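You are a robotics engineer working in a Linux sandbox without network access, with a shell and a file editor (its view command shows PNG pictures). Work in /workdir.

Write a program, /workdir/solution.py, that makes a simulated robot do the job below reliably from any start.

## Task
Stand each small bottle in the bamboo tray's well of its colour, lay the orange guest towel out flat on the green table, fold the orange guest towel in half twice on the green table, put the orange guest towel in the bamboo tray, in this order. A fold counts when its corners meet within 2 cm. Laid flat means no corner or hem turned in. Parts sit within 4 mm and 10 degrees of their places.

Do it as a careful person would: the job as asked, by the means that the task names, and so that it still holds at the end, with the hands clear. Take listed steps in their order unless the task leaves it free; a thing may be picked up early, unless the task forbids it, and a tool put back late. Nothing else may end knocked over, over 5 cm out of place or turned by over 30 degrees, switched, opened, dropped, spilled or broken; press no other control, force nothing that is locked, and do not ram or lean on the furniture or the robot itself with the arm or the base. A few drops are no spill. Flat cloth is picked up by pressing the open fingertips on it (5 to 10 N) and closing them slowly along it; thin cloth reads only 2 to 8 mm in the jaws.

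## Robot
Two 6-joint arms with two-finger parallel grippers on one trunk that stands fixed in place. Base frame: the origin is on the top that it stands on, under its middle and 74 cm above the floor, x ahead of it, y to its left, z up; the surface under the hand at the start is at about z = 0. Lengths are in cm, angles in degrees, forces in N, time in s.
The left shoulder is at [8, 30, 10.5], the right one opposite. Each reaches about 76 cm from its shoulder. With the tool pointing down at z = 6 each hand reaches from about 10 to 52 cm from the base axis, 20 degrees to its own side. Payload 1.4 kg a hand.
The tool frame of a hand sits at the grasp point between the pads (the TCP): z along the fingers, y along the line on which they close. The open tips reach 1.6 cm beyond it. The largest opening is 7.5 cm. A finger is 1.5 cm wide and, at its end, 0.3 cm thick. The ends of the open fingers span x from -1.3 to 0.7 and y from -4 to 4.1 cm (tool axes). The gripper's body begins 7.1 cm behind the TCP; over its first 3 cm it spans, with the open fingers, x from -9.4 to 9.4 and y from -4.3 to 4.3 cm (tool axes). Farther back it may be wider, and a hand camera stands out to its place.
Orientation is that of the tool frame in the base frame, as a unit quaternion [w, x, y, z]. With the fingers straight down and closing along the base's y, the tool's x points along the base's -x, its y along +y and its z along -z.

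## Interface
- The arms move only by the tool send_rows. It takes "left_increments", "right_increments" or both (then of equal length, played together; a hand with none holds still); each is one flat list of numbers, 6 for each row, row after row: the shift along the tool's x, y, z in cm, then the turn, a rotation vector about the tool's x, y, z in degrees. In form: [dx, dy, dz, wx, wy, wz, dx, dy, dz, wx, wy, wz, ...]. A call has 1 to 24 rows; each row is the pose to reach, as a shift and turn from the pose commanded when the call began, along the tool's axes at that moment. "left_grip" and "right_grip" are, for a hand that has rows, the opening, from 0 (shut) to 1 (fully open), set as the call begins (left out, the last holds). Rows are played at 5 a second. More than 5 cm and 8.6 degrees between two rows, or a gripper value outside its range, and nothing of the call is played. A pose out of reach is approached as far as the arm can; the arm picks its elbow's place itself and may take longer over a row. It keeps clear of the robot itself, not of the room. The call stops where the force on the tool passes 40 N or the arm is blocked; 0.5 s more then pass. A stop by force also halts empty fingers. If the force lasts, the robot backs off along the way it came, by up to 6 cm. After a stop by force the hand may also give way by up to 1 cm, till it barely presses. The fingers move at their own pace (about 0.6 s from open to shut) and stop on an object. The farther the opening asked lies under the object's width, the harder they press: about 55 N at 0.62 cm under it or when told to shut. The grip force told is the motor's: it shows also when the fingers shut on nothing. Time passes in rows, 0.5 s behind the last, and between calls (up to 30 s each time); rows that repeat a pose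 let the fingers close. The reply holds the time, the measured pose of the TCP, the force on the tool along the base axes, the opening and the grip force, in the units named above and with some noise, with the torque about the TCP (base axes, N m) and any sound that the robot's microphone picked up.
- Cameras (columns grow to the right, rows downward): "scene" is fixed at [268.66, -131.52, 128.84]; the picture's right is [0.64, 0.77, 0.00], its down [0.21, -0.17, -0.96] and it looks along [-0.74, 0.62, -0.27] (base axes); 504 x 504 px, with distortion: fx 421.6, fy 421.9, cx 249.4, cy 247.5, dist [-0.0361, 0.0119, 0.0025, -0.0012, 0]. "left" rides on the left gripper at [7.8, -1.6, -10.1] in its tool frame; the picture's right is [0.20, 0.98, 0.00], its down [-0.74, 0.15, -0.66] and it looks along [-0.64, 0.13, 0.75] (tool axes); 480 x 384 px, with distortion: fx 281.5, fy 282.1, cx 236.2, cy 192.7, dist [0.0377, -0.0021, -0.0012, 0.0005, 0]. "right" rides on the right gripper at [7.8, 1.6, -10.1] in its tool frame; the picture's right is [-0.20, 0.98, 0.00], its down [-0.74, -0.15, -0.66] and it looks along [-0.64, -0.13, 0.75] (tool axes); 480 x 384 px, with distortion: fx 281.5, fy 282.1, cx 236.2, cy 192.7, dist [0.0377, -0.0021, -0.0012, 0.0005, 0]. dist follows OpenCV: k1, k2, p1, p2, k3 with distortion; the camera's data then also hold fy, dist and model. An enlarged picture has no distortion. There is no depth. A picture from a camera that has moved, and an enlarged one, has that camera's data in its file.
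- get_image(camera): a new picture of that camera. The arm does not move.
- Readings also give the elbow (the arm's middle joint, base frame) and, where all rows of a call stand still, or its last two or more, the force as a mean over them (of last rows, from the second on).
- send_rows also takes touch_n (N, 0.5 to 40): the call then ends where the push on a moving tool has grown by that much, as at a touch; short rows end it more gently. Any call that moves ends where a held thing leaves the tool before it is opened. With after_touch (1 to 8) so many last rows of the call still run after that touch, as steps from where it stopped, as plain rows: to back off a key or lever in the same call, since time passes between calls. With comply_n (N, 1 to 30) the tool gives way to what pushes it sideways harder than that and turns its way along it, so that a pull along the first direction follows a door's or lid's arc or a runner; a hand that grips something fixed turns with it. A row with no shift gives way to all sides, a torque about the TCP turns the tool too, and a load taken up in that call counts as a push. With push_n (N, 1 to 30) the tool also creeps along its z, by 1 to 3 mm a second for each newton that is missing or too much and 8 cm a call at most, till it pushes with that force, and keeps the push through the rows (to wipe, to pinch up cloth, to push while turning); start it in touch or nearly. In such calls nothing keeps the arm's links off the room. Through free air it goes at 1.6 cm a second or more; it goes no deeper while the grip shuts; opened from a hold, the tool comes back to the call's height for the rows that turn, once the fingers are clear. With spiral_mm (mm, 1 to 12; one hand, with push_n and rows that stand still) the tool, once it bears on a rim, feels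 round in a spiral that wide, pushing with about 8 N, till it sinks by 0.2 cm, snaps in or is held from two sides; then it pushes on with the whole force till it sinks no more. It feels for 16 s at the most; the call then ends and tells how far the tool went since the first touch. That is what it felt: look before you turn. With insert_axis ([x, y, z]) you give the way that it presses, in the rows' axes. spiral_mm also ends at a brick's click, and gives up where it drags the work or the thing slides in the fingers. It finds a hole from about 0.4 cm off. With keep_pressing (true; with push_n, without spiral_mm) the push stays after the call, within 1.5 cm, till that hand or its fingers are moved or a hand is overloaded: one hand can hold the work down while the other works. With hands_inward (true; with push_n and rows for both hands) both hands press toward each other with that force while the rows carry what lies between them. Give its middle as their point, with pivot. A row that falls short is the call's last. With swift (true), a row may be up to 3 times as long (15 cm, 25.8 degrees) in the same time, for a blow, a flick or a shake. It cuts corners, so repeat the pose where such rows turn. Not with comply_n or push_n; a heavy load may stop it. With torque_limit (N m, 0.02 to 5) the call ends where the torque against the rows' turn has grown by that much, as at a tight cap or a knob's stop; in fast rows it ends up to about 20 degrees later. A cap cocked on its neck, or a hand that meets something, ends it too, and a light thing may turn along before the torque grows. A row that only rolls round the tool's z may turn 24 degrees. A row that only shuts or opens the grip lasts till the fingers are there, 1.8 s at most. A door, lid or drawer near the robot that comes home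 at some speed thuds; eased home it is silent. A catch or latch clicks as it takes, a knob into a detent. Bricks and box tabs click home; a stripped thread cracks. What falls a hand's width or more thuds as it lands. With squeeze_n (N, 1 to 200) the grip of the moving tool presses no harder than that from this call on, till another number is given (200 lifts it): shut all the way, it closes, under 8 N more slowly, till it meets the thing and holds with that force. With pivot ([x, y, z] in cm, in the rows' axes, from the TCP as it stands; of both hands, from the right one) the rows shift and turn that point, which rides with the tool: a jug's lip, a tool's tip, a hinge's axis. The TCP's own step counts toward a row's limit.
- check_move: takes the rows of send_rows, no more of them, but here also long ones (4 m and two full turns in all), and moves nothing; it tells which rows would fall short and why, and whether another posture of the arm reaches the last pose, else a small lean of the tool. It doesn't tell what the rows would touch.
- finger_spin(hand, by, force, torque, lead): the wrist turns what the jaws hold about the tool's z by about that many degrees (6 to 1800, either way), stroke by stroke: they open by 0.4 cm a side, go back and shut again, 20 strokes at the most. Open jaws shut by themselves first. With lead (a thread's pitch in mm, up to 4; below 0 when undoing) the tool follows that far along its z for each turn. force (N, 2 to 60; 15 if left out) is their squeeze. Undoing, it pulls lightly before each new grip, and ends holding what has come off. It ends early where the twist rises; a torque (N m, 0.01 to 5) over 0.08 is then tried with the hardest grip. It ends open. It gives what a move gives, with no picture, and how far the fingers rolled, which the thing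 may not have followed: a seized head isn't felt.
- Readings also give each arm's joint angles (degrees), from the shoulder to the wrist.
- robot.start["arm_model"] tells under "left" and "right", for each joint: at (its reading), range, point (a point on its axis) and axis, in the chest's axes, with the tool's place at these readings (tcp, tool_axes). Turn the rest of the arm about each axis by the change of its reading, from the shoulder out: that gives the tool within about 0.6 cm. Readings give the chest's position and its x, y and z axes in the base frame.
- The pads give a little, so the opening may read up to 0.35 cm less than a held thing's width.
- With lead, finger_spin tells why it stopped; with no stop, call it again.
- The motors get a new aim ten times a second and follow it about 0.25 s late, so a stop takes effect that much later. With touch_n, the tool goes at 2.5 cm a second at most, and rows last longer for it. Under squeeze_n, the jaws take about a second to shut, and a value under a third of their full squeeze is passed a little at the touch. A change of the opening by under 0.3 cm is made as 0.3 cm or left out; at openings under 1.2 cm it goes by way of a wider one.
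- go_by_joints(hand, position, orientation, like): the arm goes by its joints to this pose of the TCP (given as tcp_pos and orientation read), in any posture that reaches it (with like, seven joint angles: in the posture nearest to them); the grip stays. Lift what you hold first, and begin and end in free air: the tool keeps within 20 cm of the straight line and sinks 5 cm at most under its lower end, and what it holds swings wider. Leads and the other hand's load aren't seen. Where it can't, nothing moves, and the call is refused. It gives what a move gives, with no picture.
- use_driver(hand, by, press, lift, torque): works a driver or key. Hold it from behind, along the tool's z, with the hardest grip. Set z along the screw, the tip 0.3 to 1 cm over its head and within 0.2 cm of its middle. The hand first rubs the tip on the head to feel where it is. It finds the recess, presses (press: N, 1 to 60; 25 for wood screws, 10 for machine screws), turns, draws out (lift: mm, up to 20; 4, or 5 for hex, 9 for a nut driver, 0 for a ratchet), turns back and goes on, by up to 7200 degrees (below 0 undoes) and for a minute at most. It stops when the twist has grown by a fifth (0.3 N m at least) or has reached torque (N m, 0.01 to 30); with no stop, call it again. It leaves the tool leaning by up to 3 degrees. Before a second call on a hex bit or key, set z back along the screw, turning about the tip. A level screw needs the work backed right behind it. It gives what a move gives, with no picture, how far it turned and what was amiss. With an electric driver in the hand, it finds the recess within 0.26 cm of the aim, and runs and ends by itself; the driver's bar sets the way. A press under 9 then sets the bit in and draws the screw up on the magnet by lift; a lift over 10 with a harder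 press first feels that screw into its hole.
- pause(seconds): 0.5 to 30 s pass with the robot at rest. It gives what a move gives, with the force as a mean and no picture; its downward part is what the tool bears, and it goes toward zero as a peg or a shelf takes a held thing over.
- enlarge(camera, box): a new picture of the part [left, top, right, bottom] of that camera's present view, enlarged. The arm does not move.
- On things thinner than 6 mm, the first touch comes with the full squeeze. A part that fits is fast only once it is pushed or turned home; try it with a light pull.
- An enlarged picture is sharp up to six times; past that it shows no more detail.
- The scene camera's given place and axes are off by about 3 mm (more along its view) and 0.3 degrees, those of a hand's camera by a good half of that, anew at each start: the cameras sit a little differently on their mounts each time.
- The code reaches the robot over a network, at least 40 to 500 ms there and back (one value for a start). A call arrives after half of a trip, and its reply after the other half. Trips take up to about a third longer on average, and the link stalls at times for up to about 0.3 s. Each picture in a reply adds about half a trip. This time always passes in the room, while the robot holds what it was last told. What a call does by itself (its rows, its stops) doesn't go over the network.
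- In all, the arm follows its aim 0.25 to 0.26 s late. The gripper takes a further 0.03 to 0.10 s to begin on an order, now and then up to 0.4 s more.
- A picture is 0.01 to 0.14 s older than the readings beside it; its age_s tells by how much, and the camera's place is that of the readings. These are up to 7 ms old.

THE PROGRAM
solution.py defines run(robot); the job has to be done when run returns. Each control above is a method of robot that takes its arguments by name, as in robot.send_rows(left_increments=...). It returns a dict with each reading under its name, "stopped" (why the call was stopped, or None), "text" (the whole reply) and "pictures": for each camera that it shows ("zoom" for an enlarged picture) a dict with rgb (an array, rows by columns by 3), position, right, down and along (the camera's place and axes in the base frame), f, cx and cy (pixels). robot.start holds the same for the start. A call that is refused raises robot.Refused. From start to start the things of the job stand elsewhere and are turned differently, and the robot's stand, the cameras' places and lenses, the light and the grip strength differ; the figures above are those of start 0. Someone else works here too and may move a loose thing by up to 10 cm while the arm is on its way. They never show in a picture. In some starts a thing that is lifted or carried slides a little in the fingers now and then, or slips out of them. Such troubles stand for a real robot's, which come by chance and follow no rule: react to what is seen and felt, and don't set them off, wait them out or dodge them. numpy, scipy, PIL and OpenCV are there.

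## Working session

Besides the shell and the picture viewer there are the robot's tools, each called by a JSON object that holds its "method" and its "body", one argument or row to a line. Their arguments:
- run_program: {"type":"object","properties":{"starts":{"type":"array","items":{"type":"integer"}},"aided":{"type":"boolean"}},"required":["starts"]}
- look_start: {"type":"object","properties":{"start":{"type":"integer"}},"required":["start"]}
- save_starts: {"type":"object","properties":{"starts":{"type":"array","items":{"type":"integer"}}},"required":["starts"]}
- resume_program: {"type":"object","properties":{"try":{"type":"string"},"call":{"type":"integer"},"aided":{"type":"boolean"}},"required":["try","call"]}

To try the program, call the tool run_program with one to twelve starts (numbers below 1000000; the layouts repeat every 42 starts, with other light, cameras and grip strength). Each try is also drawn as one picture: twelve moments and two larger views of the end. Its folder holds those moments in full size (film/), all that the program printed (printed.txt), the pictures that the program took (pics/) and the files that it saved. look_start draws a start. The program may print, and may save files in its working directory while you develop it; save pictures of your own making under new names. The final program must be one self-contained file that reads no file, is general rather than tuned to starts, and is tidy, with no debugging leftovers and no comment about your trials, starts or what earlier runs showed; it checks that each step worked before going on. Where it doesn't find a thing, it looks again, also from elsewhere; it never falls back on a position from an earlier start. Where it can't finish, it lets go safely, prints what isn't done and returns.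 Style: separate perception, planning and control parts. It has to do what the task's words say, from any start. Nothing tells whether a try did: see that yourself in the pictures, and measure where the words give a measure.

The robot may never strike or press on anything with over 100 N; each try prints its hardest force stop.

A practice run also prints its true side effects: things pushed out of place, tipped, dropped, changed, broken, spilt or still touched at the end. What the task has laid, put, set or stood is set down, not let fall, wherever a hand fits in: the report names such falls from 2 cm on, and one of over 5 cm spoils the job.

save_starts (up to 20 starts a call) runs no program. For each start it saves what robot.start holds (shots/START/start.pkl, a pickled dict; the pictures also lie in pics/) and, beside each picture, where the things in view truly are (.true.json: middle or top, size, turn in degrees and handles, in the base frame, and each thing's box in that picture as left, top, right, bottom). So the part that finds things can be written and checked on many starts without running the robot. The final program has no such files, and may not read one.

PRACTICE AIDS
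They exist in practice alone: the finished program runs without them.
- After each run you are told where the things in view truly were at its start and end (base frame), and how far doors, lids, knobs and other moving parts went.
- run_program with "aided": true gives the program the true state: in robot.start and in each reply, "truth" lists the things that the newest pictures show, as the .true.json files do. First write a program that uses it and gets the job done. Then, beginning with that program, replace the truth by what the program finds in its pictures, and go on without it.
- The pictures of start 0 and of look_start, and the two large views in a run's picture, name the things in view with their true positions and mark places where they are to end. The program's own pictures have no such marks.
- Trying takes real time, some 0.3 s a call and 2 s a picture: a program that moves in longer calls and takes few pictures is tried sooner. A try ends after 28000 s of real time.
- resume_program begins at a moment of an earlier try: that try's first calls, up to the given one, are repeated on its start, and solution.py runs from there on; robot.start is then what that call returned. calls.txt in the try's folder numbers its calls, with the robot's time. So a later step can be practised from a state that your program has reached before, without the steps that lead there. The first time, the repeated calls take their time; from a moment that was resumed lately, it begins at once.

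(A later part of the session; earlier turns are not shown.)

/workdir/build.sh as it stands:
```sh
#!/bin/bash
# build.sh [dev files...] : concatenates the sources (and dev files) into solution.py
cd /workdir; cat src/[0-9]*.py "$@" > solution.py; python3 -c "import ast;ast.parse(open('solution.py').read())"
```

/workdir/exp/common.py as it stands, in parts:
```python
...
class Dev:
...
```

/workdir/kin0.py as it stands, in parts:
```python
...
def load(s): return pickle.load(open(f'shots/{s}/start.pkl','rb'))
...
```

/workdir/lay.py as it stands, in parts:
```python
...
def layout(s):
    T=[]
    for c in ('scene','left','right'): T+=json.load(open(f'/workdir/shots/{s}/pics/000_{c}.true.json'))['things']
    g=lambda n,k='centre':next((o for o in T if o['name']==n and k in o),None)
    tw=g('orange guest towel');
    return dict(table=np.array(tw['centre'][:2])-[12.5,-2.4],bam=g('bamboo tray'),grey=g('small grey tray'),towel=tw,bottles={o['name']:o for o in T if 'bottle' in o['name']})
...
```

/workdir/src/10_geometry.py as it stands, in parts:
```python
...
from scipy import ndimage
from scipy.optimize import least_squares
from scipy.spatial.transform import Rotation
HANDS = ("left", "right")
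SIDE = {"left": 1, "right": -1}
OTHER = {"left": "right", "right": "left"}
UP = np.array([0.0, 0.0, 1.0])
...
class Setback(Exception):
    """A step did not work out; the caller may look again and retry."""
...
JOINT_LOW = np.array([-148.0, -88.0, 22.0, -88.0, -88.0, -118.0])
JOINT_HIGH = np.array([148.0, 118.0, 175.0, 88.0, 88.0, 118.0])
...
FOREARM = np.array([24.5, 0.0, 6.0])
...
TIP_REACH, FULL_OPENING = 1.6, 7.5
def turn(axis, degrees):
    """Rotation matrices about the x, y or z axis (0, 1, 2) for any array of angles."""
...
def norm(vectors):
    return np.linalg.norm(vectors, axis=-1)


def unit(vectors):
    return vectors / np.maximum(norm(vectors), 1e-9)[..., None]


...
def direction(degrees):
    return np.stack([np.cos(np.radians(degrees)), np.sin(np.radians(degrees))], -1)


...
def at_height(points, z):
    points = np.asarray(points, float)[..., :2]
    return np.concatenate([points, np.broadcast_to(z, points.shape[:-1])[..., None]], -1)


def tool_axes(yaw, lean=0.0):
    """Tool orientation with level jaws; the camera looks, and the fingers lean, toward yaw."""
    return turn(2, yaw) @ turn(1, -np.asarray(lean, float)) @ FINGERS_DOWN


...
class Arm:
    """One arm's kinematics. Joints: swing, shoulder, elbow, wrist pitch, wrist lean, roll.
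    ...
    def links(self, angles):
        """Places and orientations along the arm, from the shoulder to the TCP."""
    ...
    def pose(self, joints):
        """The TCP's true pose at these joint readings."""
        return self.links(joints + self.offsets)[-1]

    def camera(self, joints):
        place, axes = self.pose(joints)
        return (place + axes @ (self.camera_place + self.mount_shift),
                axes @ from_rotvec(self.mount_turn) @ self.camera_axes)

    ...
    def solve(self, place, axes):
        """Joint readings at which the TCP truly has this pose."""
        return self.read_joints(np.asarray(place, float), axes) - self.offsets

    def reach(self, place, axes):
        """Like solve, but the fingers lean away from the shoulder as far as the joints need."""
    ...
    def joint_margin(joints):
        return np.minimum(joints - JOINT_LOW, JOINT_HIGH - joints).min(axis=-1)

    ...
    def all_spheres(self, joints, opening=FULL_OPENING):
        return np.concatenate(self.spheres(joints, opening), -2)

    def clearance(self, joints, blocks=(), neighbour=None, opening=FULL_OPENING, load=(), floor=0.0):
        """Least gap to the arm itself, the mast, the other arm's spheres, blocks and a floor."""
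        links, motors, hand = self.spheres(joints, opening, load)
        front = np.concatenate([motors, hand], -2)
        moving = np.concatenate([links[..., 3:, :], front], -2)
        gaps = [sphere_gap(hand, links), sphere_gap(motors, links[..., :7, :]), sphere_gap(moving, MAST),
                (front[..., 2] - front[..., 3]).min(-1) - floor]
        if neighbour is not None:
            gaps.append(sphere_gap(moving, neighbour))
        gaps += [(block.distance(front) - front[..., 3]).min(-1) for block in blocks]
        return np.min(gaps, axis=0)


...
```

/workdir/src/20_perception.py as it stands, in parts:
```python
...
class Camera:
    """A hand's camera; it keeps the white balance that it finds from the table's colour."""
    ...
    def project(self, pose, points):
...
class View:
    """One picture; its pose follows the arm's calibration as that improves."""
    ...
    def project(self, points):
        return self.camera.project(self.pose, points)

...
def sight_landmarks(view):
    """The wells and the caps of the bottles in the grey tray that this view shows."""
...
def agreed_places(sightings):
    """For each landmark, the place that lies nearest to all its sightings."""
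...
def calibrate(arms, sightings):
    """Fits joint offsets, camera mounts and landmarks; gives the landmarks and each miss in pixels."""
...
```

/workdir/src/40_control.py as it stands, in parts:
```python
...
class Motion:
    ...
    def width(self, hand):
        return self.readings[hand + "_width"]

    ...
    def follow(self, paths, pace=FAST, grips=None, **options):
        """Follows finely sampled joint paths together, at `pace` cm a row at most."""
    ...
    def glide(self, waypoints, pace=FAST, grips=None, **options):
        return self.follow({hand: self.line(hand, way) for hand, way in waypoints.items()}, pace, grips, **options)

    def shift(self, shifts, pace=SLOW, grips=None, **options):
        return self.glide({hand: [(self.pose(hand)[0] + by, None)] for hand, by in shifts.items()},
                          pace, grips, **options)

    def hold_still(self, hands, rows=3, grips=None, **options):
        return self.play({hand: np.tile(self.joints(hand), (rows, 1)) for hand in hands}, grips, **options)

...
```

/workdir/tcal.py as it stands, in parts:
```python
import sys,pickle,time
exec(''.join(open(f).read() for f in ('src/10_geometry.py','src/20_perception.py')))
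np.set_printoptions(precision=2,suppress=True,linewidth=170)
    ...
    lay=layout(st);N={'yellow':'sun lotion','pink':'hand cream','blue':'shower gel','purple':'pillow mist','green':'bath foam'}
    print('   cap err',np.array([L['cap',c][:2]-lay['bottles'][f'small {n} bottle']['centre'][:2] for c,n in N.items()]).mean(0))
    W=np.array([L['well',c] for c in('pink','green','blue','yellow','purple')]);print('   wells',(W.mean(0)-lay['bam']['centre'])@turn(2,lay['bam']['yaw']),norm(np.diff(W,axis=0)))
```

```bash
cd /workdir; cat > src/30_planning.py <<'EOF'

# ======================================================================================
# Planning: where to look from and how to get there
# ======================================================================================

TRAVEL_FLOOR, TRAVEL_GAP, HOVER = 9.0, 2.0, 13.0
PARKED = np.array([0.0, -5.0, 95.0, 80.0, 0.0, 0.0])
JOINT_COST = np.array([1.5, 1.5, 1.2, 1.0, 1.0, 0.7])


def nearest_hand(place):
    return "left" if place[1] > 0 else "right"


def joint_distance(first, second):
    return norm((first - second) * JOINT_COST)


def plan_travel(start, goal, clearance, random):
    """A joint path that keeps clear; near its ends the gap may be as small as it is there."""
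    ends = np.array([start, goal])
    end_gaps = clearance(ends)

    def is_clear(joints):
        needed = np.minimum((end_gaps - 0.3 + 0.03 * joint_distance(joints[:, None], ends)).min(axis=1), TRAVEL_GAP)
        return clearance(joints) >= needed

    share = random.uniform(size=(400, 2, 1))
    nodes = start + share[:, 0] * (goal - start)
    nodes[:, 1:4] += share[:, 1] * (PARKED - nodes)[:, 1:4]
    nodes = np.clip(nodes + random.normal(size=(400, 6)) * np.linspace(2, 40, 400)[:, None], JOINT_LOW + 3, JOINT_HIGH - 3)
    nodes = np.vstack([ends, nodes[is_clear(nodes)][::2]])
    costs = joint_distance(nodes[:, None], nodes) + 5
    for _ in range(1500):
        previous = dijkstra(costs, indices=1, return_predecessors=True)[1]
        if previous[0] < 0:
            break
        route = [0]
        while route[-1] != 1:
            route.append(previous[route[-1]])
        legs = [np.linspace(nodes[a], nodes[b], 3 + int(costs[a, b] / 4)) for a, b in zip(route, route[1:])]
        blocked = [(a, b) for a, b, leg in zip(route, route[1:], legs) if not is_clear(leg).all()]
        if not blocked:
            return np.vstack(legs)
        for a, b in blocked:
            costs[a, b] = costs[b, a] = np.inf
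    raise Setback("no clear way for the arm")


def view_candidates(arm, targets, distances, steepness, clearance, random, count=30000):
    """Postures that aim the camera at the targets from above, at least `steepness` degrees steep."""
    targets = np.atleast_2d(targets)
    low, high = random.uniform(size=(2, count, 1)) ** 2 * 0.5
    aims = targets.mean(axis=0) + (low + high) * (targets[random.integers(len(targets), size=count)] - targets.mean(axis=0))
    slants = np.degrees(np.arccos(random.uniform(np.sin(np.radians(steepness)), 1, count)))
    sight = turn(2, random.uniform(0, 360, count)) @ turn(1, 180 - slants) @ turn(2, random.uniform(0, 360, count))
    places = aims - sight[..., 2] * random.uniform(*distances, (count, 1))
    cameras = sight @ turn(1, random.uniform(-25, 25, count)) @ turn(0, random.uniform(-26, 12, count))
    axes = cameras @ arm.camera_axes.T
    joints = arm.solve(places - axes @ arm.camera_place, axes)
    joints = joints[arm.joint_margin(joints) > 3][:2500]
    return joints[clearance(joints) > TRAVEL_GAP][:900]


def visibility(camera, joints, targets, opening=FULL_OPENING, hiding=None):
    """For each posture and target: is it inside the picture, with no finger or sphere before it?"""
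    arm = camera.arm
    places, axes = arm.camera(joints)
    pixels = camera.project((places[:, None], axes), targets)
    shown = ((pixels > 14) & (pixels < [PICTURE_SIZE[0] - 14, 285])).all(axis=-1)
    spheres = arm.spheres(joints, opening)[2][:, :10]
    if hiding is not None:
        spheres = np.concatenate([spheres, np.broadcast_to(hiding, (len(joints),) + hiding.shape)], axis=1)
    rays, centres = targets - places[:, None], spheres[..., :3] - places[:, None]
    along = unit(rays) @ np.swapaxes(centres, 1, 2)
    hidden = (norm(centres)[:, None] ** 2 - along ** 2 < (spheres[:, None, :, 3] + 0.25) ** 2) & (along > 0)
    return shown & ~(hidden & (along < norm(rays)[..., None])).any(axis=-1)


def sharpness(arm, joints, targets):
    """For each posture and target, how finely the table shows there; 1 is straight down from 30 cm."""
    rays = arm.camera(joints)[0][:, None] - targets
    return 30 * rays[..., 2] / norm(rays) ** 2


def diverse(joints, count, start):
    """Postures that differ from each other as much as possible, in a short order."""
    chosen = [int(joint_distance(joints, start).argmin())]
    while len(chosen) < min(count, len(joints)):
        chosen.append(int(norm((joints[:, None] - joints[chosen]) / joints.std(axis=0)).min(axis=1).argmax()))
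    tour = [chosen.pop(0)]
    while chosen:
        tour.append(chosen.pop(int(joint_distance(joints[chosen], joints[tour[-1]]).argmin())))
    return joints[tour]
EOF
sed -i 's/^from scipy.optimize import least_squares/from scipy.optimize import least_squares\nfrom scipy.sparse.csgraph import dijkstra/' src/10_geometry.py
cat > src/45_skills.py <<'EOF'


class Skills(Motion):
    """Moves that need a plan: travelling, looking, reaching down."""

    def __init__(self, robot):
        super().__init__(robot)
        self.cameras = {hand: Camera(self.arms[hand], robot.start["pictures"][hand]) for hand in HANDS}
        self.random = np.random.default_rng(0)

    def body(self, hand):
        return self.arms[hand].all_spheres(self.joints(hand), self.width(hand))

    def clearance(self, hand, floor=TRAVEL_FLOOR, **more):
        neighbour = self.body(OTHER[hand])
        return lambda joints: self.arms[hand].clearance(joints, neighbour=neighbour, floor=floor, **more)

    def rise(self, hand, height=HOVER):
        place = self.pose(hand)[0]
        if place[2] < height - 1:
            self.glide({hand: [(at_height(place, height), None)]})

    def travel(self, hand, goal, opening=None):
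        """Takes an empty hand over everything on the table to a posture."""
        self.rise(hand)
        path = plan_travel(self.joints(hand), goal, self.clearance(hand), self.random)
        if not self.follow({hand: path}, grips=None if opening is None else {hand: opening}):
            raise Setback(f"the {hand} arm was stopped on its way")

    def park(self, hand):
        """Draws an arm back to its own side."""
        self.travel(hand, PARKED + [25 * SIDE[hand], 0, 0, 0, 0, 0], FULL_OPENING)

    def snap(self, hand):
        return View(self.cameras[hand], self.robot.get_image(camera=hand)["pictures"][hand])

    def view_from(self, hand, joints):
        self.travel(hand, joints, FULL_OPENING)
        self.hold_still([hand], 1)
        return self.snap(hand)

    def viewpoints(self, hand, targets, distances, steepness):
        """Postures to look from, with what each shows of the targets and how finely."""
        arm = self.arms[hand]
        joints = view_candidates(arm, targets, distances, steepness, self.clearance(hand), self.random)
        shown = visibility(self.cameras[hand], joints, targets, hiding=self.body(OTHER[hand]))
        return joints, shown, sharpness(arm, joints, targets)
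EOF
cat > src/50_survey.py <<'EOF'

# ======================================================================================
# The job
# ======================================================================================


def scan_table(skills):
    """Views of the whole workspace, each arm covering its own side."""
    views = []
    for hand in HANDS:
        cells = at_height(np.mgrid[8:66:5, -8:70:5].reshape(2, -1).T * [1, SIDE[hand]], 0)
        joints, shown, fineness = skills.viewpoints(hand, cells, (35, 60), 45)
        shown &= fineness > 0.3
        unseen = np.ones(len(cells), bool)
        for _ in range(5):
            gains = (shown & unseen).sum(axis=1) - joint_distance(joints, skills.joints(hand)) / 60
            if (shown & unseen).sum(axis=1).max() < 4:
                break
            views.append(skills.view_from(hand, joints[gains.argmax()]))
            unseen &= ~shown[gains.argmax()]
        skills.park(hand)
    return views


def study_landmarks(skills, hand, places, count, distances, steepness):
    joints, shown, _ = skills.viewpoints(hand, places, distances, steepness)
    if not len(joints):
        return []
    share = shown.mean(axis=1)
    postures = diverse(joints[share >= 0.8 * share.max()], count, skills.joints(hand))
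    return [skills.view_from(hand, posture) for posture in postures]
EOF
cat > exp/e4.py <<'EOF'
class Tap:
    def __init__(s,r): s.r=r;s.log=[];s.start=r.start;s.Refused=r.Refused
    def __getattr__(s,n): return getattr(s.r,n)
    def get_image(s,camera):
        r=s.r.get_image(camera=camera);s.log.append((camera,dict(r)));return r
def run(robot):
    robot=Tap(robot);k=Skills(robot);d=Dev(robot,k)
    views=scan_table(k);print('scan',len(views),k.readings['clock'])
    S=[s for v in views for s in sight_landmarks(v)];P=agreed_places(S);print({n:p[:2].round(1).tolist() for n,p in P.items()})
    G={kind:np.array([p for n,p in P.items() if n[0]==kind]) for kind in('well','cap')}
    for h,own,far in(('left','well','cap'),('right','cap','well')):
        views+=study_landmarks(k,h,G[own],10,(18,40),45)
        views+=study_landmarks(k,h,G[far],3,(30,55),35)
        k.park(h);print(h,len(views),k.readings['clock'])
    pickle.dump((dict(robot.start),robot.log),open('log.pkl','wb'))
    # touch the table at a few places
    for h in HANDS:
        for p in ((20,8*SIDE[h]),):
            k.travel(h,k.arms[h].reach(at_height(p,13),tool_axes(-50*SIDE[h])),3.5);k.shift({h:-10*UP},pace=3);k.hold_still([h],10,push_n=6);print('TOUCH',h,k.joints(h).tolist(),k.pose(h)[0]);k.park(h)
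EOF
./build.sh exp/common.py exp/e4.py
```

```text
(no output)
```

{"method": "run_program", "body": {
  "starts": [1,14,28,39,32,20],
  "aided": true
}}

```text
start 1: the program ran to its end; ended at 209 s after 127 calls; force stops 0; side effects: none; picture: runs/018_start1/film.png
truly, at the start (base frame, cm): bamboo tray middle [37.5, 28.3, 1.3], turned 102.0 degrees; small hand cream bottle middle [42.3, -31.2, 4.3], turned 75.0 degrees; small bath foam bottle middle [49.6, -39.6, 4.3], turned 75.0 degrees; small shower gel bottle middle [48.3, -32.8, 4.3], turned 75.0 degrees; small sun lotion bottle middle [37.7, -36.3, 4.3], turned 75.0 degrees; small pillow mist bottle middle [43.7, -38.0, 4.3], turned 75.0 degrees; orange guest towel middle [40.5, -7.4, 2.0], its own corners [[37.7, -16.3, 0.3], [45.3, -4.3, 0.3], [49.2, 0.9, 2.8], [32.4, -15.0, 0.3]], 27% lying open; green table top [28.0, -5.0, 0.0], turned 90.0 degrees; bamboo tray top [40.2, 28.8, 0.6], turned 102.0 degrees; small grey tray middle [44.5, -35.0, 0.7], turned 75.0 degrees
truly, at the end (base frame, cm): bamboo tray middle [37.5, 28.3, 1.3], turned 102.0 degrees; small hand cream bottle middle [42.3, -31.2, 4.3], turned 75.0 degrees; small bath foam bottle middle [49.6, -39.6, 4.3], turned 75.0 degrees; small shower gel bottle middle [48.3, -32.8, 4.3], turned 75.0 degrees; small sun lotion bottle middle [37.7, -36.3, 4.3], turned 75.0 degrees; small pillow mist bottle middle [43.7, -38.0, 4.3], turned 75.0 degrees; orange guest towel middle [40.5, -7.4, 2.0], its own corners [[37.7, -16.3, 0.3], [45.3, -4.3, 0.3], [49.2, 0.9, 2.8], [32.4, -15.0, 0.3]], 27% lying open; green table top [28.0, -5.0, 0.0], turned 90.0 degrees; bamboo tray top [40.2, 28.8, 0.6], turned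 102.0 degrees; small grey tray middle [44.5, -35.0, 0.7], turned 75.0 degrees
scan 10 59.1
{('cap', 'blue'): [46.1, -31.1], ('cap', 'pink'): [40.9, -30.0], ('cap', 'green'): [45.9, -38.3], ('well', 'pink'): [25.4, 17.6], ('well', 'purple'): [22.4, 33.8], ('cap', 'yellow'): [36.7, -34.9], ('well', 'yellow'): [22.4, 29.8], ('cap', 'purple'): [42.3, -36.4], ('well', 'blue'): [23.3, 25.8], ('well', 'green'): [24.5, 21.6]}
left 23 123.1
right 36 183.7
TOUCH left [-56.5014010003984, 11.584041882698175, 116.98361230065429, 51.40984665847928, -0.25525854010878807, 6.703050068966007] [19.77  8.13  1.76]
TOUCH right [56.71462283711306, 11.668845496517683, 117.10239625410587, 51.483911608735035, 0.02263886121998206, -6.55621443422508] [19.69 -8.22  1.69]

start 14: the program crashed; ended at 118 s after 71 calls; force stops 0; side effects: none; picture: runs/018_start14/film.png
truly, at the start (base frame, cm): bamboo tray middle [41.9, 22.9, 1.3], turned 91.0 degrees; small hand cream bottle middle [38.6, -32.3, 4.3], turned 72.0 degrees; small bath foam bottle middle [45.5, -41.1, 4.3], turned 72.0 degrees; small shower gel bottle middle [44.5, -34.2, 4.3], turned 72.0 degrees; small sun lotion bottle middle [33.7, -37.2, 4.3], turned 72.0 degrees; small pillow mist bottle middle [39.6, -39.1, 4.3], turned 72.0 degrees; orange guest towel middle [40.5, -7.4, 2.0], its own corners [[37.7, -16.3, 0.3], [45.3, -4.3, 0.3], [49.2, 0.9, 2.8], [32.4, -15.0, 0.3]], 27% lying open; green table top [28.0, -5.0, 0.0], turned 90.0 degrees; bamboo tray top [44.6, 23.0, 0.6], turned 91.0 degrees; small grey tray middle [40.6, -36.2, 0.7], turned 72.0 degrees
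truly, at the end (base frame, cm): bamboo tray middle [41.9, 22.9, 1.3], turned 91.0 degrees; small hand cream bottle middle [38.6, -32.3, 4.3], turned 72.0 degrees; small bath foam bottle middle [45.5, -41.1, 4.3], turned 72.0 degrees; small shower gel bottle middle [44.5, -34.2, 4.3], turned 72.0 degrees; small sun lotion bottle middle [33.7, -37.2, 4.3], turned 72.0 degrees; small pillow mist bottle middle [39.6, -39.1, 4.3], turned 72.0 degrees; orange guest towel middle [40.5, -7.4, 2.0], its own corners [[37.7, -16.3, 0.3], [45.3, -4.3, 0.3], [49.2, 0.9, 2.8], [32.4, -15.0, 0.3]], 27% lying open; green table top [28.0, -5.0, 0.0], turned 90.0 degrees; bamboo tray top [44.6, 23.0, 0.6], turned 91.0 degrees; small grey tray middle [40.6, -36.2, 0.7], turned 72.0 degrees
scan 10 55.8
{('cap', 'purple'): [40.4, -38.5], ('cap', 'blue'): [43.8, -32.6], ('well', 'pink'): [27.7, 13.4], ('well', 'green'): [27.5, 17.5], ('well', 'yellow'): [26.3, 27.0], ('well', 'blue'): [27.3, 21.6], ('well', 'purple'): [26.1, 31.0], ('cap', 'yellow'): [34.5, -36.6], ('cap', 'pink'): [38.5, -31.7], ('cap', 'green'): [46.2, -40.4]}
Traceback (most recent call last):
  File "solution.py", line 810, in run
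    views+=study_landmarks(k,h,G[far],3,(30,55),35)
           ~~~~~~~~~~~~~~~^^^^^^^^^^^^^^^^^^^^^^^^^
  File "solution.py", line 756, in study_landmarks
    return [skills.view_from(hand, posture) for posture in postures]
            ~~~~~~~~~~~~~~~~^^^^^^^^^^^^^^^
  File "solution.py", line 716, in view_from
    self.travel(hand, joints, FULL_OPENING)
    ~~~~~~~~~~~^^^^^^^^^^^^^^^^^^^^^^^^^^^^
  File "solution.py", line 705, in travel
    if not self.follow({hand: path}, grips=None if opening is None else {hand: opening}):
           ~~~~~~~~~~~^^^^^^^^^^^^^^^^^^^^^^^^^^^^^^^^^^^^^^^^^^^^^^^^^^^^^^^^^^^^^^^^^^
  File "solution.py", line 651, in follow
    if not self.play(rows, grips, **options):
           ~~~~~~~~~^^^^^^^^^^^^^^^^^^^^^^^^
  File "solution.py", line 630, in play
    self.readings = self.robot.send_rows(**options)
                    ~~~~~~~~~~~~~~~~~~~~^^^^^^^^^^^
Refused: row 1 steps farther than a row can; nothing moved

start 28: the program ran to its end; ended at 239 s after 128 calls; force stops 0; side effects: none; picture: runs/018_start28/film.png
truly, at the start (base frame, cm): bamboo tray middle [34.2, 24.4, 1.3], turned 92.0 degrees; small hand cream bottle middle [27.9, -31.2, 4.3], turned 111.0 degrees; small bath foam bottle middle [38.8, -33.6, 4.3], turned 111.0 degrees; small shower gel bottle middle [33.7, -28.9, 4.3], turned 111.0 degrees; small sun lotion bottle middle [27.3, -38.1, 4.3], turned 111.0 degrees; small pillow mist bottle middle [33.0, -35.8, 4.3], turned 111.0 degrees; orange guest towel middle [30.5, -7.4, 2.0], its own corners [[27.7, -16.3, 0.3], [35.3, -4.3, 0.3], [39.2, 0.9, 2.8], [22.4, -15.0, 0.3]], 27% lying open; bamboo tray top [36.9, 24.5, 0.6], turned 92.0 degrees; small grey tray middle [31.9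, -32.9, 0.7], turned 111.0 degrees
truly, at the end (base frame, cm): bamboo tray middle [34.2, 24.4, 1.3], turned 92.0 degrees; small hand cream bottle middle [27.9, -31.2, 4.3], turned 111.0 degrees; small bath foam bottle middle [38.8, -33.6, 4.3], turned 111.0 degrees; small shower gel bottle middle [33.7, -28.9, 4.3], turned 111.0 degrees; small sun lotion bottle middle [27.3, -38.1, 4.3], turned 111.0 degrees; small pillow mist bottle middle [33.0, -35.8, 4.3], turned 111.0 degrees; orange guest towel middle [30.5, -7.4, 2.0], its own corners [[27.7, -16.3, 0.3], [35.3, -4.3, 0.3], [39.2, 0.9, 2.8], [22.4, -15.0, 0.3]], 27% lying open; bamboo tray top [36.9, 24.5, 0.6], turned 92.0 degrees; small grey tray middle [31.9, -32.9, 0.7], turned 111.0 degrees
scan 10 64.4
{('cap', 'blue'): [32.8, -26.9], ('well', 'yellow'): [19.9, 26.9], ('well', 'green'): [21.8, 18.8], ('cap', 'purple'): [33.4, -35.7], ('well', 'blue'): [20.1, 22.8], ('cap', 'yellow'): [28.7, -37.9], ('cap', 'green'): [40.9, -33.2], ('well', 'purple'): [21.4, 32.3]}
left 23 136.3
right 36 211.4
TOUCH left [-56.51113892510206, 11.995081028886434, 116.52998449019296, 51.610548897655526, -0.21744001270995894, 6.456324008562734] [19.86  8.04  1.75]
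TOUCH right [56.60957500673407, 10.719860508536758, 116.6319115949903, 54.04475951196621, 1.6677726837032905, -6.638578055028088] [18.97 -8.52  2.46]

start 39: the program ran to its end; ended at 206 s after 123 calls; force stops 0; side effects: none; picture: runs/018_start39/film.png
truly, at the start (base frame, cm): bamboo tray middle [24.2, 58.1, 1.3], turned 78.0 degrees; small hand cream bottle middle [28.0, -8.3, 4.3], turned 107.0 degrees; small bath foam bottle middle [38.7, -11.5, 4.3], turned 107.0 degrees; small shower gel bottle middle [33.9, -6.5, 4.3], turned 107.0 degrees; small sun lotion bottle middle [26.8, -15.1, 4.3], turned 107.0 degrees; small pillow mist bottle middle [32.7, -13.3, 4.3], turned 107.0 degrees; orange guest towel middle [35.5, 17.6, 2.0], its own corners [[32.7, 8.7, 0.3], [40.3, 20.7, 0.3], [44.2, 25.9, 2.8], [27.4, 10.0, 0.3]], 27% lying open; green table top [23.0, 20.0, 0.0], turned 90.0 degrees; bamboo tray top [26.8, 57.5, 0.6], turned 78.0 degrees; small grey tray middle [31.8, -10.3, 0.7], turned 107.0 degrees
truly, at the end (base frame, cm): bamboo tray middle [24.2, 58.1, 1.3], turned 78.0 degrees; small hand cream bottle middle [28.0, -8.3, 4.3], turned 107.0 degrees; small bath foam bottle middle [38.7, -11.5, 4.3], turned 107.0 degrees; small shower gel bottle middle [33.9, -6.5, 4.3], turned 107.0 degrees; small sun lotion bottle middle [26.8, -15.1, 4.3], turned 107.0 degrees; small pillow mist bottle middle [32.7, -13.3, 4.3], turned 107.0 degrees; orange guest towel middle [35.5, 17.6, 2.0], its own corners [[32.7, 8.7, 0.3], [40.3, 20.7, 0.3], [44.2, 25.9, 2.8], [27.4, 10.0, 0.3]], 27% lying open; green table top [23.0, 20.0, 0.0], turned 90.0 degrees; bamboo tray top [26.8, 57.5, 0.6], turned 78.0 degrees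; small grey tray middle [31.8, -10.3, 0.7], turned 107.0 degrees
scan 10 52.2
{('cap', 'green'): [38.9, -11.6], ('well', 'purple'): [11.9, 71.4], ('cap', 'yellow'): [27.7, -16.4], ('well', 'blue'): [10.8, 62.9], ('well', 'pink'): [8.1, 54.8], ('well', 'green'): [10.2, 58.7], ('well', 'yellow'): [11.4, 67.1], ('cap', 'purple'): [32.9, -13.3], ('cap', 'blue'): [34.2, -6.5], ('cap', 'pink'): [28.2, -8.1]}
left 23 124.6
right 34 181.1
TOUCH left [-56.23862300376686, 12.191093484090398, 116.27011101306475, 51.299924836968096, -0.3914575951913062, 6.545027701578217] [20.06  7.86  1.73]
TOUCH right [56.27478168506981, 11.242001804185096, 114.26170499247858, 54.73078385155748, 0.2763273530222374, -6.219658645080453] [20.03 -7.98  3.05]

start 32: the program ran to its end; ended at 205 s after 127 calls; force stops 0; side effects: none; picture: runs/018_start32/film.png
truly, at the start (base frame, cm): bamboo tray middle [28.9, 11.1, 1.3], turned 83.0 degrees; small hand cream bottle middle [41.3, -43.8, 4.3], turned 66.0 degrees; small bath foam bottle middle [47.2, -53.2, 4.3], turned 66.0 degrees; small shower gel bottle middle [46.9, -46.3, 4.3], turned 66.0 degrees; small sun lotion bottle middle [35.9, -48.1, 4.3], turned 66.0 degrees; small pillow mist bottle middle [41.5, -50.7, 4.3], turned 66.0 degrees; orange guest towel middle [40.5, -17.4, 2.0], its own corners [[37.7, -26.3, 0.3], [45.3, -14.3, 0.3], [49.2, -9.1, 2.8], [32.4, -25.0, 0.3]], 27% lying open; green table top [28.0, -15.0, 0.0], turned 90.0 degrees; bamboo tray top [31.6, 10.7, 0.6], turned 83.0 degrees; small grey tray middle [42.8, -47.9, 0.7], turned 66.0 degrees
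truly, at the end (base frame, cm): bamboo tray middle [28.9, 11.1, 1.3], turned 83.0 degrees; small hand cream bottle middle [41.3, -43.8, 4.3], turned 66.0 degrees; small bath foam bottle middle [47.2, -53.2, 4.3], turned 66.0 degrees; small shower gel bottle middle [46.9, -46.3, 4.3], turned 66.0 degrees; small sun lotion bottle middle [35.9, -48.1, 4.3], turned 66.0 degrees; small pillow mist bottle middle [41.5, -50.7, 4.3], turned 66.0 degrees; orange guest towel middle [40.5, -17.4, 2.0], its own corners [[37.7, -26.3, 0.3], [45.3, -14.3, 0.3], [49.2, -9.1, 2.8], [32.4, -25.0, 0.3]], 27% lying open; green table top [28.0, -15.0, 0.0], turned 90.0 degrees; bamboo tray top [31.5, 10.7, 0.6], turned 83.0 degrees; small grey tray middle [42.8, -47.9, 0.7], turned 66.0 degrees
scan 10 52.0
{('well', 'yellow'): [15.7, 13.6], ('cap', 'pink'): [41.1, -47.6], ('well', 'blue'): [13.9, 12.1], ('well', 'purple'): [16.2, 18.0], ('cap', 'green'): [44.5, -54.9], ('well', 'pink'): [13.0, 3.7], ('well', 'green'): [13.5, 7.9], ('cap', 'yellow'): [36.1, -50.4], ('cap', 'blue'): [46.9, -50.8], ('cap', 'purple'): [41.8, -53.7]}
left 23 118.1
right 36 179.3
TOUCH left [-56.54197594470386, 11.36792967001197, 116.1807771403283, 52.35344005617316, 0.059576916023386044, 6.127482647159447] [19.93  8.1   2.18]
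TOUCH right [56.65668295233777, 11.87431771506609, 116.42998006115984, 52.08608012773376, 0.23994759596706344, -6.497507526568916] [19.73 -8.1   1.87]

start 20: the program ran to its end; ended at 215 s after 127 calls; force stops 0; side effects: none; picture: runs/018_start20/film.png
truly, at the start (base frame, cm): bamboo tray middle [32.1, 18.9, 1.3], turned 72.0 degrees; small hand cream bottle middle [37.2, -47.4, 4.3], turned 92.0 degrees; small bath foam bottle middle [46.7, -53.3, 4.3], turned 92.0 degrees; small shower gel bottle middle [43.4, -47.2, 4.3], turned 92.0 degrees; small sun lotion bottle middle [34.3, -53.8, 4.3], turned 92.0 degrees; small pillow mist bottle middle [40.5, -53.5, 4.3], turned 92.0 degrees; orange guest towel middle [40.5, -17.4, 2.0], its own corners [[37.7, -26.3, 0.3], [45.3, -14.3, 0.3], [49.2, -9.1, 2.8], [32.4, -25.0, 0.3]], 27% lying open; green table top [28.0, -15.0, 0.0], turned 90.0 degrees; bamboo tray top [34.7, 18.0, 0.6], turned 72.0 degrees; small grey tray middle [40.4, -50.4, 0.7], turned 92.0 degrees
truly, at the end (base frame, cm): bamboo tray middle [32.1, 18.9, 1.3], turned 72.0 degrees; small hand cream bottle middle [37.2, -47.4, 4.3], turned 92.0 degrees; small bath foam bottle middle [46.7, -53.3, 4.3], turned 92.0 degrees; small shower gel bottle middle [43.4, -47.2, 4.3], turned 92.0 degrees; small sun lotion bottle middle [34.3, -53.8, 4.3], turned 92.0 degrees; small pillow mist bottle middle [40.5, -53.5, 4.3], turned 92.0 degrees; orange guest towel middle [40.5, -17.4, 2.0], its own corners [[37.7, -26.3, 0.3], [45.3, -14.3, 0.3], [49.2, -9.1, 2.8], [32.4, -25.0, 0.3]], 27% lying open; green table top [28.0, -15.0, 0.0], turned 90.0 degrees; bamboo tray top [34.7, 18.0, 0.6], turned 72.0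 degrees; small grey tray middle [40.4, -50.4, 0.7], turned 92.0 degrees
scan 10 53.9
{('well', 'yellow'): [19.3, 27.3], ('well', 'green'): [17.0, 17.9], ('cap', 'green'): [46.7, -55.3], ('cap', 'yellow'): [35.4, -54.9], ('well', 'pink'): [15.7, 13.9], ('well', 'purple'): [21.6, 29.6], ('cap', 'blue'): [45.2, -48.6], ('cap', 'pink'): [38.0, -49.8], ('cap', 'purple'): [42.0, -55.0], ('well', 'blue'): [19.0, 21.2]}
left 23 116.3
right 36 188.8
TOUCH left [-56.37228915664079, 11.666810526360992, 116.91686675252069, 51.198921188483844, -0.13564583656780857, 6.5741454529508285] [19.92  8.09  1.73]
TOUCH right [56.1261881080235, 12.06548386104825, 116.71231238571254, 50.78813938469093, 0.2728745899831691, -6.432810428245983] [20.12 -7.94  1.6 ]
```

```bash
cd /workdir; python3 - <<'EOF'
s=open('src/10_geometry.py').read()
s=s.replace('''                (front[..., 2] - front[..., 3]).min(-1) - floor]
''','''                (front[..., 2] - front[..., 3]).min(-1) - floor,
                ((self.links(joints)[2][0] - self.base)[..., :2] * direction(joints[..., 0])).sum(-1) - 4]
''')
open('src/10_geometry.py','w').write(s)
EOF
cat > tcal2.py <<'EOF'
import sys,pickle,time,glob,re
exec(''.join(open(f).read() for f in ('src/10_geometry.py','src/20_perception.py')))
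np.set_printoptions(precision=2,suppress=True,linewidth=170)
from lay import layout
from collections import Counter
N={'yellow':'sun lotion','pink':'hand cream','blue':'shower gel','purple':'pillow mist','green':'bath foam'}
out={}
for f in sorted(glob.glob('runs/018_*/log.pkl')):
    st=int(re.search(r'start(\d+)',f)[1]);start,log=pickle.load(open(f,'rb'));arms={h:Arm(h,start) for h in HANDS};cams={h:Camera(arms[h],start['pictures'][h]) for h in HANDS}
    V=[View(cams[h],r['pictures'][h]) for h,r in log];S=[s for v in V for s in sight_landmarks(v)]
    L,e=calibrate(list(arms.values()),S)
    print(st,len(S),'median',np.median(e).round(2),'>2px',[(V.index(s.view),s.name[0][0]+s.name[1][:2],round(float(x),1)) for s,x in zip(S,e) if x>2.5])
    for a in arms.values():print('  ',a.hand,a.offsets,a.mount_shift,a.mount_turn)
    print('  ',sorted(Counter((s.view.camera.arm.hand[0],s.name[0]) for s in S).items()))
    lay=layout(st);T={('cap',c):at_height(lay['bottles'][f'small {n} bottle']['centre'],8.2) for c,n in N.items()}
    for i,c in enumerate(('pink','green','blue','yellow','purple')):T['well',c]=at_height(lay['bam']['centre']+turn(2,lay['bam']['yaw'])@[(i-2)*4.1,14,0],2.6)
    for k in('cap','well'):print('   err',k,np.array([L[n]-T[n] for n in T if n[0]==k and n in L]).mean(0))
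    touch={m[0]:np.array(eval(m[1])) for m in re.findall(r'TOUCH (\w+) (\[.*?\])',open(f.replace('log.pkl','printed.txt')).read())}
    print('   touch',[arms[h].pose(q)[0] for h,q in touch.items()])
    out[st]=(start,[(s.view.camera.arm.hand,V.index(s.view),s.view.joints,s.name,s.pixel) for s,x in zip(S,e) if x<5],T,touch)
pickle.dump(out,open('cal2.pkl','wb'))
EOF
python3 tcal2.py
```

```text
1 120 median 0.98 >2px [(8, 'cye', 3.5), (13, 'wpi', 2.6), (15, 'wgr', 3.2), (15, 'wpu', 2.9), (15, 'wpi', 3.0), (26, 'cye', 13.2), (26, 'cgr', 17.0), (26, 'cbl', 17.6), (26, 'cpu', 14.7), (26, 'cpi', 15.4), (27, 'cpi', 2.7), (28, 'cgr', 2.8), (28, 'cbl', 3.2), (32, 'cpu', 3.1), (32, 'cpi', 2.8), (33, 'wpi', 6.7)]
   left [ 2.3   0.77 -0.11  0.71 -1.53 -2.24] [-0.11  0.07 -0.12] [ 0.09 -0.28 -0.01]
   right [ 1.41 -0.57 -0.06 -4.16  1.77 -1.84] [ 0.03 -0.03  0.01] [-0.1  -0.09  0.01]
   [(('l', 'cap'), 13), (('l', 'well'), 50), (('r', 'cap'), 56), (('r', 'well'), 1)]
   err cap [1.9  1.57 0.  ]
   err well [-0.24  0.74  0.  ]
   touch [array([20.2 ,  8.84,  1.55]), array([19.6 , -5.94,  1.74])]
20 113 median 0.62 >2px [(8, 'cye', 3.0), (8, 'cgr', 5.6), (8, 'cbl', 4.3), (8, 'cpu', 3.9), (8, 'cpi', 2.6), (16, 'wpi', 2.9), (25, 'cpi', 4.2), (27, 'cye', 3.6), (35, 'wpi', 5.0)]
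   left [-1.62  0.97 -0.98 -1.25 -1.88 -1.22] [-0.13 -0.02 -0.12] [ 0.25 -0.02  0.01]
   right [-2.08  0.17  0.33  3.16 -0.16  1.38] [0.01 0.06 0.14] [-0.47 -0.21 -0.01]
   [(('l', 'cap'), 9), (('l', 'well'), 39), (('r', 'cap'), 54), (('r', 'well'), 11)]
   err cap [-2.07 -1.29  0.  ]
   err well [ 0.68 -0.62  0.  ]
   touch [array([19.42,  6.65,  1.58]), array([20.12, -9.82,  1.7 ])]
28 102 median 0.73 >2px [(8, 'cye', 18.2), (14, 'wye', 2.8), (14, 'wbl', 3.0), (14, 'wpu', 3.1), (16, 'wgr', 3.1), (16, 'wbl', 2.7), (21, 'cgr', 3.2), (21, 'cbl', 3.3), (21, 'cpu', 2.9), (22, 'cbl', 4.3), (22, 'cpu', 3.2), (31, 'cgr', 3.4), (31, 'cbl', 2.9), (31, 'cpu', 2.5)]
   left [-1.57 -0.65  0.64  0.52  2.24 -1.72] [-0.23 -0.09 -0.01] [-0.15 -0.24  0.03]
   right [-0.76  0.39  0.54  3.11 -1.72 -0.82] [-0.02 -0.05  0.13] [-0.08 -0.43  0.01]
   [(('l', 'cap'), 11), (('l', 'well'), 44), (('r', 'cap'), 45), (('r', 'well'), 2)]
   err cap [-1.48 -0.39  0.  ]
   err well [-0.34  0.28  0.  ]
   touch [array([19.64,  8.52,  1.85]), array([ 18.69, -10.31,   2.44])]
32 109 median 1.12 >2px [(8, 'cgr', 3.5), (8, 'cbl', 3.1), (8, 'cpu', 2.6), (8, 'cpi', 2.6), (12, 'wgr', 2.8), (12, 'wpi', 3.0), (13, 'wye', 2.6), (16, 'wbl', 4.2), (18, 'cgr', 6.5), (19, 'wye', 5.8), (19, 'wbl', 5.6), (19, 'wpi', 5.9), (27, 'cye', 3.4), (27, 'cgr', 5.9), (27, 'cbl', 5.7), (27, 'cpu', 3.9), (27, 'cpi', 4.3), (32, 'cye', 3.0)]
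   left [-2.37  0.23 -0.76 -2.27 -0.11 -2.12] [-0.18  0.04  0.34] [-0.27 -0.01 -0.  ]
   right [-3.37  0.03  0.19  3.41  2.23  5.66] [-0.07  0.03  0.04] [-0.36  0.22 -0.01]
   [(('l', 'cap'), 10), (('l', 'well'), 37), (('r', 'cap'), 55), (('r', 'well'), 7)]
   err cap [-2.08 -1.82 -0.  ]
   err well [ 0.57 -0.32  0.  ]
   touch [array([19.83,  6.44,  2.19]), array([ 19.89, -10.07,   2.13])]
39 103 median 1.04 >2px [(13, 'wgr', 3.6), (13, 'wbl', 3.6), (13, 'wpi', 4.6), (16, 'wpu', 8.2), (18, 'wye', 3.7), (18, 'wgr', 4.7), (18, 'wbl', 4.1), (18, 'wpu', 3.5), (18, 'wpi', 4.9), (19, 'wpu', 2.6), (24, 'cpi', 3.4), (28, 'cgr', 2.7), (28, 'cbl', 2.7)]
   left [ 0.46  0.35 -0.18  3.66  1.36 -2.69] [ 0.21 -0.09 -0.12] [-0.02  0.05  0.02]
   right [ 0.93  0.15  0.07  0.87 -0.2   1.4 ] [ 0.14 -0.1  -0.25] [-0.03 -0.06  0.02]
   [(('l', 'cap'), 15), (('l', 'well'), 38), (('r', 'cap'), 50)]
   err cap [-0.73  0.33  0.  ]
   err well [-1.91  1.03  0.  ]
   touch [array([19.9 ,  9.54,  1.96]), array([19.58, -8.21,  3.04])]
```

```bash
cd /workdir; cat > tcal3.py <<'EOF'
import sys,pickle,time,glob,re
exec(''.join(open(f).read() for f in ('src/10_geometry.py','src/20_perception.py')))
np.set_printoptions(precision=2,suppress=True,linewidth=170)
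D=pickle.load(open('cal2.pkl','rb'))
def gravity(arm,q):
    (sh,U),(el,F),(c,W),(t,R)=arm.links(q);pit=el+F@FOREARM
    M=[(sh+13*U[...,2],1.4),(el+F@[12,0,5],1.0),(pit,.45),(c,.4),(t+R@[-4.4,0,-9],.75),(t+R@[7.8,0,-10],.1)]
    def tq(p,ax,ms): return sum(m*9.81*(np.cross(x-p,[0,0,-1])*ax).sum(-1) for x,m in ms)/100
    return np.stack([0*q[...,0],tq(sh,U[...,1],M),tq(el,U[...,1],M[1:]),tq(pit,U[...,1],M[3:]),tq(c,W[...,0],M[4:]),tq(c,-R[...,2],M[4:])],-1)
for st,(start,S,T,touch) in D.items():
  for h in HANDS:
    arm=Arm(h,start);cam=Camera(arm,start['pictures'][h]);s=[x for x in S if x[0]==h]
    vi=np.array([x[1] for x in s]);Q=np.array([x[2] for x in s]);P=np.array([T[x[3]] for x in s]);U=np.array([x[4] for x in s]);G=gravity(arm,Q)
    vs=sorted(set(vi));QV={v:Q[vi==v][0] for v in vs};B=np.array([np.sign(QV[v]-QV.get(v-1,PARKED if 0 else np.array([0,-5,95,80,0,0]))) for v in vi])
    out=[]
    for name,use in(('off',()),('flex',(0,)),('gain',(1,)),('back',(2,)),('gsign',(3,)),('all',(0,1,2,3))):
        def res(x):
            arm.offsets=x[:6];arm.mount_shift=x[6:9];arm.mount_turn=x[9:12];E=x[12:].reshape(4,6);dq=0
            for k in use: dq=dq+E[k]*[G,np.radians(Q-Q.mean(0)),B,np.tanh(G/.05)][k]
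            p,R=arm.camera(Q+dq);return np.r_[(cam.project((p[:,None],R),P[:,None])[:,0]-U).ravel(),x[:6]/3,x[6:12]/.2,x[12:]/1.]
        r=least_squares(res,np.zeros(36),loss='soft_l1');e=norm(res(r.x)[:2*len(s)].reshape(-1,2));out.append(f'{name} {e.mean():.2f}')
        if name=='off':x0=r.x
    print(st,h,len(vs),' '.join(out));print('    off',x0[:12]);print('    all',r.x[:12],'\n       flex',r.x[12:18],'gain',r.x[18:24],'back',r.x[24:30],'gs',r.x[30:])
EOF
python3 tcal3.py
```

```text
1 left 18 off 1.92 flex 1.48 gain 1.46 back 1.45 gsign 1.66 all 0.76
    off [ 0.41  1.62 -1.53  1.35 -1.52 -2.02  0.02 -0.05  0.08  0.07 -0.29  0.02]
    all [ 0.5   0.55 -1.14  1.44 -1.58 -1.93 -0.29 -0.    0.23 -0.06 -0.04  0.01] 
       flex [ 0.    0.09  0.03 -0.69 -0.3  -0.03] gain [-0.14 -0.81 -0.13 -0.57 -0.57  0.04] back [-0.23 -0.16 -0.07 -0.02 -0.11  0.02] gs [-0.    0.31 -0.12  0.15 -0.3   0.26]
1 right 14 off 3.74 flex 2.07 gain 1.64 back 1.87 gsign 2.69 all 1.15
    off [-0.91 -2.36  2.99 -4.95  1.59 -1.7  -0.24  0.1  -0.52  0.11 -0.17 -0.02]
    all [-1.2  -5.44  3.83 -5.13  1.71 -2.25 -0.5   0.11 -0.56  0.17  0.36 -0.02] 
       flex [0.   0.4  0.01 0.06 0.07 0.13] gain [0.72 0.3  0.45 0.52 0.55 0.15] back [ 0.02 -0.18 -0.34 -0.14 -0.23 -0.08] gs [ 0.   -0.12  0.27 -0.01  0.17  0.28]
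20 left 15 off 3.44 flex 2.84 gain 2.85 back 2.83 gsign 2.98 all 1.45
    off [ 0.22 -1.5   2.89 -3.42 -2.06 -0.6  -0.4   0.14 -1.36  0.52  0.53 -0.02]
    all [ 0.26 -0.54  2.18  0.11 -1.81 -1.35 -0.13  0.15  0.03  0.2   0.27 -0.02] 
       flex [-0.    0.16 -0.69  0.77 -0.64  0.09] gain [ 1.17 -0.14  1.89 -0.61 -2.3  -0.99] back [-0.46 -0.7  -0.07  0.02 -0.26 -0.47] gs [-0.    1.6   0.2   0.03  0.12 -1.27]
20 right 18 off 4.96 flex 4.18 gain 2.43 back 4.29 gsign 4.24 all 1.82
    off [ 1.08  0.54 -0.5   2.67 -0.38  1.31  0.05 -0.35  0.8  -1.42 -0.07  0.03]
    all [ 0.79  1.86 -3.03  2.57 -0.25  1.2   0.1  -0.14  0.75 -0.9  -0.56  0.02] 
       flex [-0.   -0.04  0.27  0.68 -0.6   0.03] gain [-1.05 -1.06 -1.16 -0.62 -1.02  0.7 ] back [-0.    0.06  0.18  0.14 -0.06  0.05] gs [ 0.    0.14 -0.24  0.32 -0.25  1.44]
28 left 16 off 3.26 flex 2.53 gain 1.54 back 2.69 gsign 2.64 all 0.84
    off [-0.11  0.63 -1.11  1.16  1.42 -1.16  0.06 -0.1   0.21 -0.09 -0.66  0.02]
    all [-1.34  0.79 -3.61  0.53  2.23 -1.17 -0.23 -0.07  0.04  0.12 -0.42  0.02] 
       flex [ 0.   -0.04  0.67 -0.87 -2.22  0.07] gain [-0.79 -0.04  0.23  0.22 -1.4  -0.03] back [-0.3  -0.42 -0.05  0.25 -0.1   0.11] gs [-0.    0.27 -0.27  0.39 -0.04  0.12]
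28 right 16 off 3.98 flex 3.50 gain 3.18 back 2.50 gsign 3.94 all 1.88
    off [ 1.13  2.82 -2.87  4.22 -2.07 -0.76  0.24 -0.15  0.71 -0.6  -0.17  0.03]
    all [ 0.64  1.8  -2.49  2.31 -1.55 -0.68  0.34 -0.04  0.87 -0.   -1.12  0.02] 
       flex [ 0.    0.08  0.29  0.55 -1.89 -0.26] gain [-0.6  -0.28 -0.34  0.87  0.18  0.12] back [-0.17 -0.11  0.34 -0.   -0.36 -0.54] gs [ 0.   -0.42 -0.22 -0.32  0.28  0.14]
32 left 15 off 5.14 flex 4.56 gain 2.83 back 4.27 gsign 4.16 all 2.29
    off [-1.23 -0.88  1.32 -3.01  0.1  -0.06 -0.32  0.13 -0.03  0.04  0.3  -0.02]
    all [-1.35 -0.42  4.59 -3.76 -0.72  0.04  0.06  0.34 -0.42 -0.01 -0.2  -0.04] 
       flex [ 0.   -0.14 -0.67  0.24  0.99 -0.17] gain [-2.06  0.59 -0.25 -0.79 -0.58 -1.88] back [ 0.32  0.76 -0.28 -0.25  0.2  -0.01] gs [ 0.    0.08  0.29 -0.21  0.29 -1.84]
32 right 16 off 3.18 flex 2.90 gain 2.54 back 2.84 gsign 3.14 all 1.44
    off [ 0.11  0.42 -0.37  2.74  2.23  5.37 -0.15 -0.41  0.87 -1.31  0.41  0.02]
    all [ 0.11  1.4  -1.18  1.47  2.13  5.18  0.2  -0.4   0.64 -0.99 -0.04  0.03] 
       flex [-0.   -0.27  0.04  1.69 -1.33  0.03] gain [-1.18 -0.15 -0.77  0.2  -0.87  0.48] back [-0.34  0.12  0.15  0.11 -0.01 -0.93] gs [ 0.    1.11 -0.12  0.24  0.3   0.81]
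39 left 14 off 8.24 flex 7.06 gain 4.36 back 6.91 gsign 7.43 all 2.67
    off [-2.58 -1.18  3.11  1.21  2.36 -1.81  0.01  2.74 -0.14  6.08  0.17 -0.04]
    all [-0.78  0.44 -2.49  2.93  0.49 -1.64  0.2   0.58 -0.49  0.05  0.76 -0.04] 
       flex [-0.   -0.38  0.49  4.11 -2.35 -0.  ] gain [-1.4   0.64 -1.05  0.07 -1.12 -0.8 ] back [-0.37  0.3   0.83  0.29 -0.13  1.07] gs [ 0.    3.11 -0.22 -2.27  1.06  0.09]
39 right 12 off 1.43 flex 0.88 gain 0.98 back 1.06 gsign 0.87 all 0.56
    off [-0.28  0.81 -0.86  1.19 -0.15  1.65  0.12 -0.07 -0.04 -0.04  0.07  0.01]
    all [-0.06 -0.23 -0.34  0.46 -0.25  1.62  0.1   0.05 -0.01  0.03  0.02 -0.01] 
       flex [0.   0.05 0.01 0.47 0.66 0.09] gain [ 0.08 -0.06 -0.16 -0.01  0.2   0.31] back [-0.06 -0.39 -0.02 -0.08  0.33 -0.15] gs [-0.    0.26 -0.04  0.09  0.1   0.25]
```

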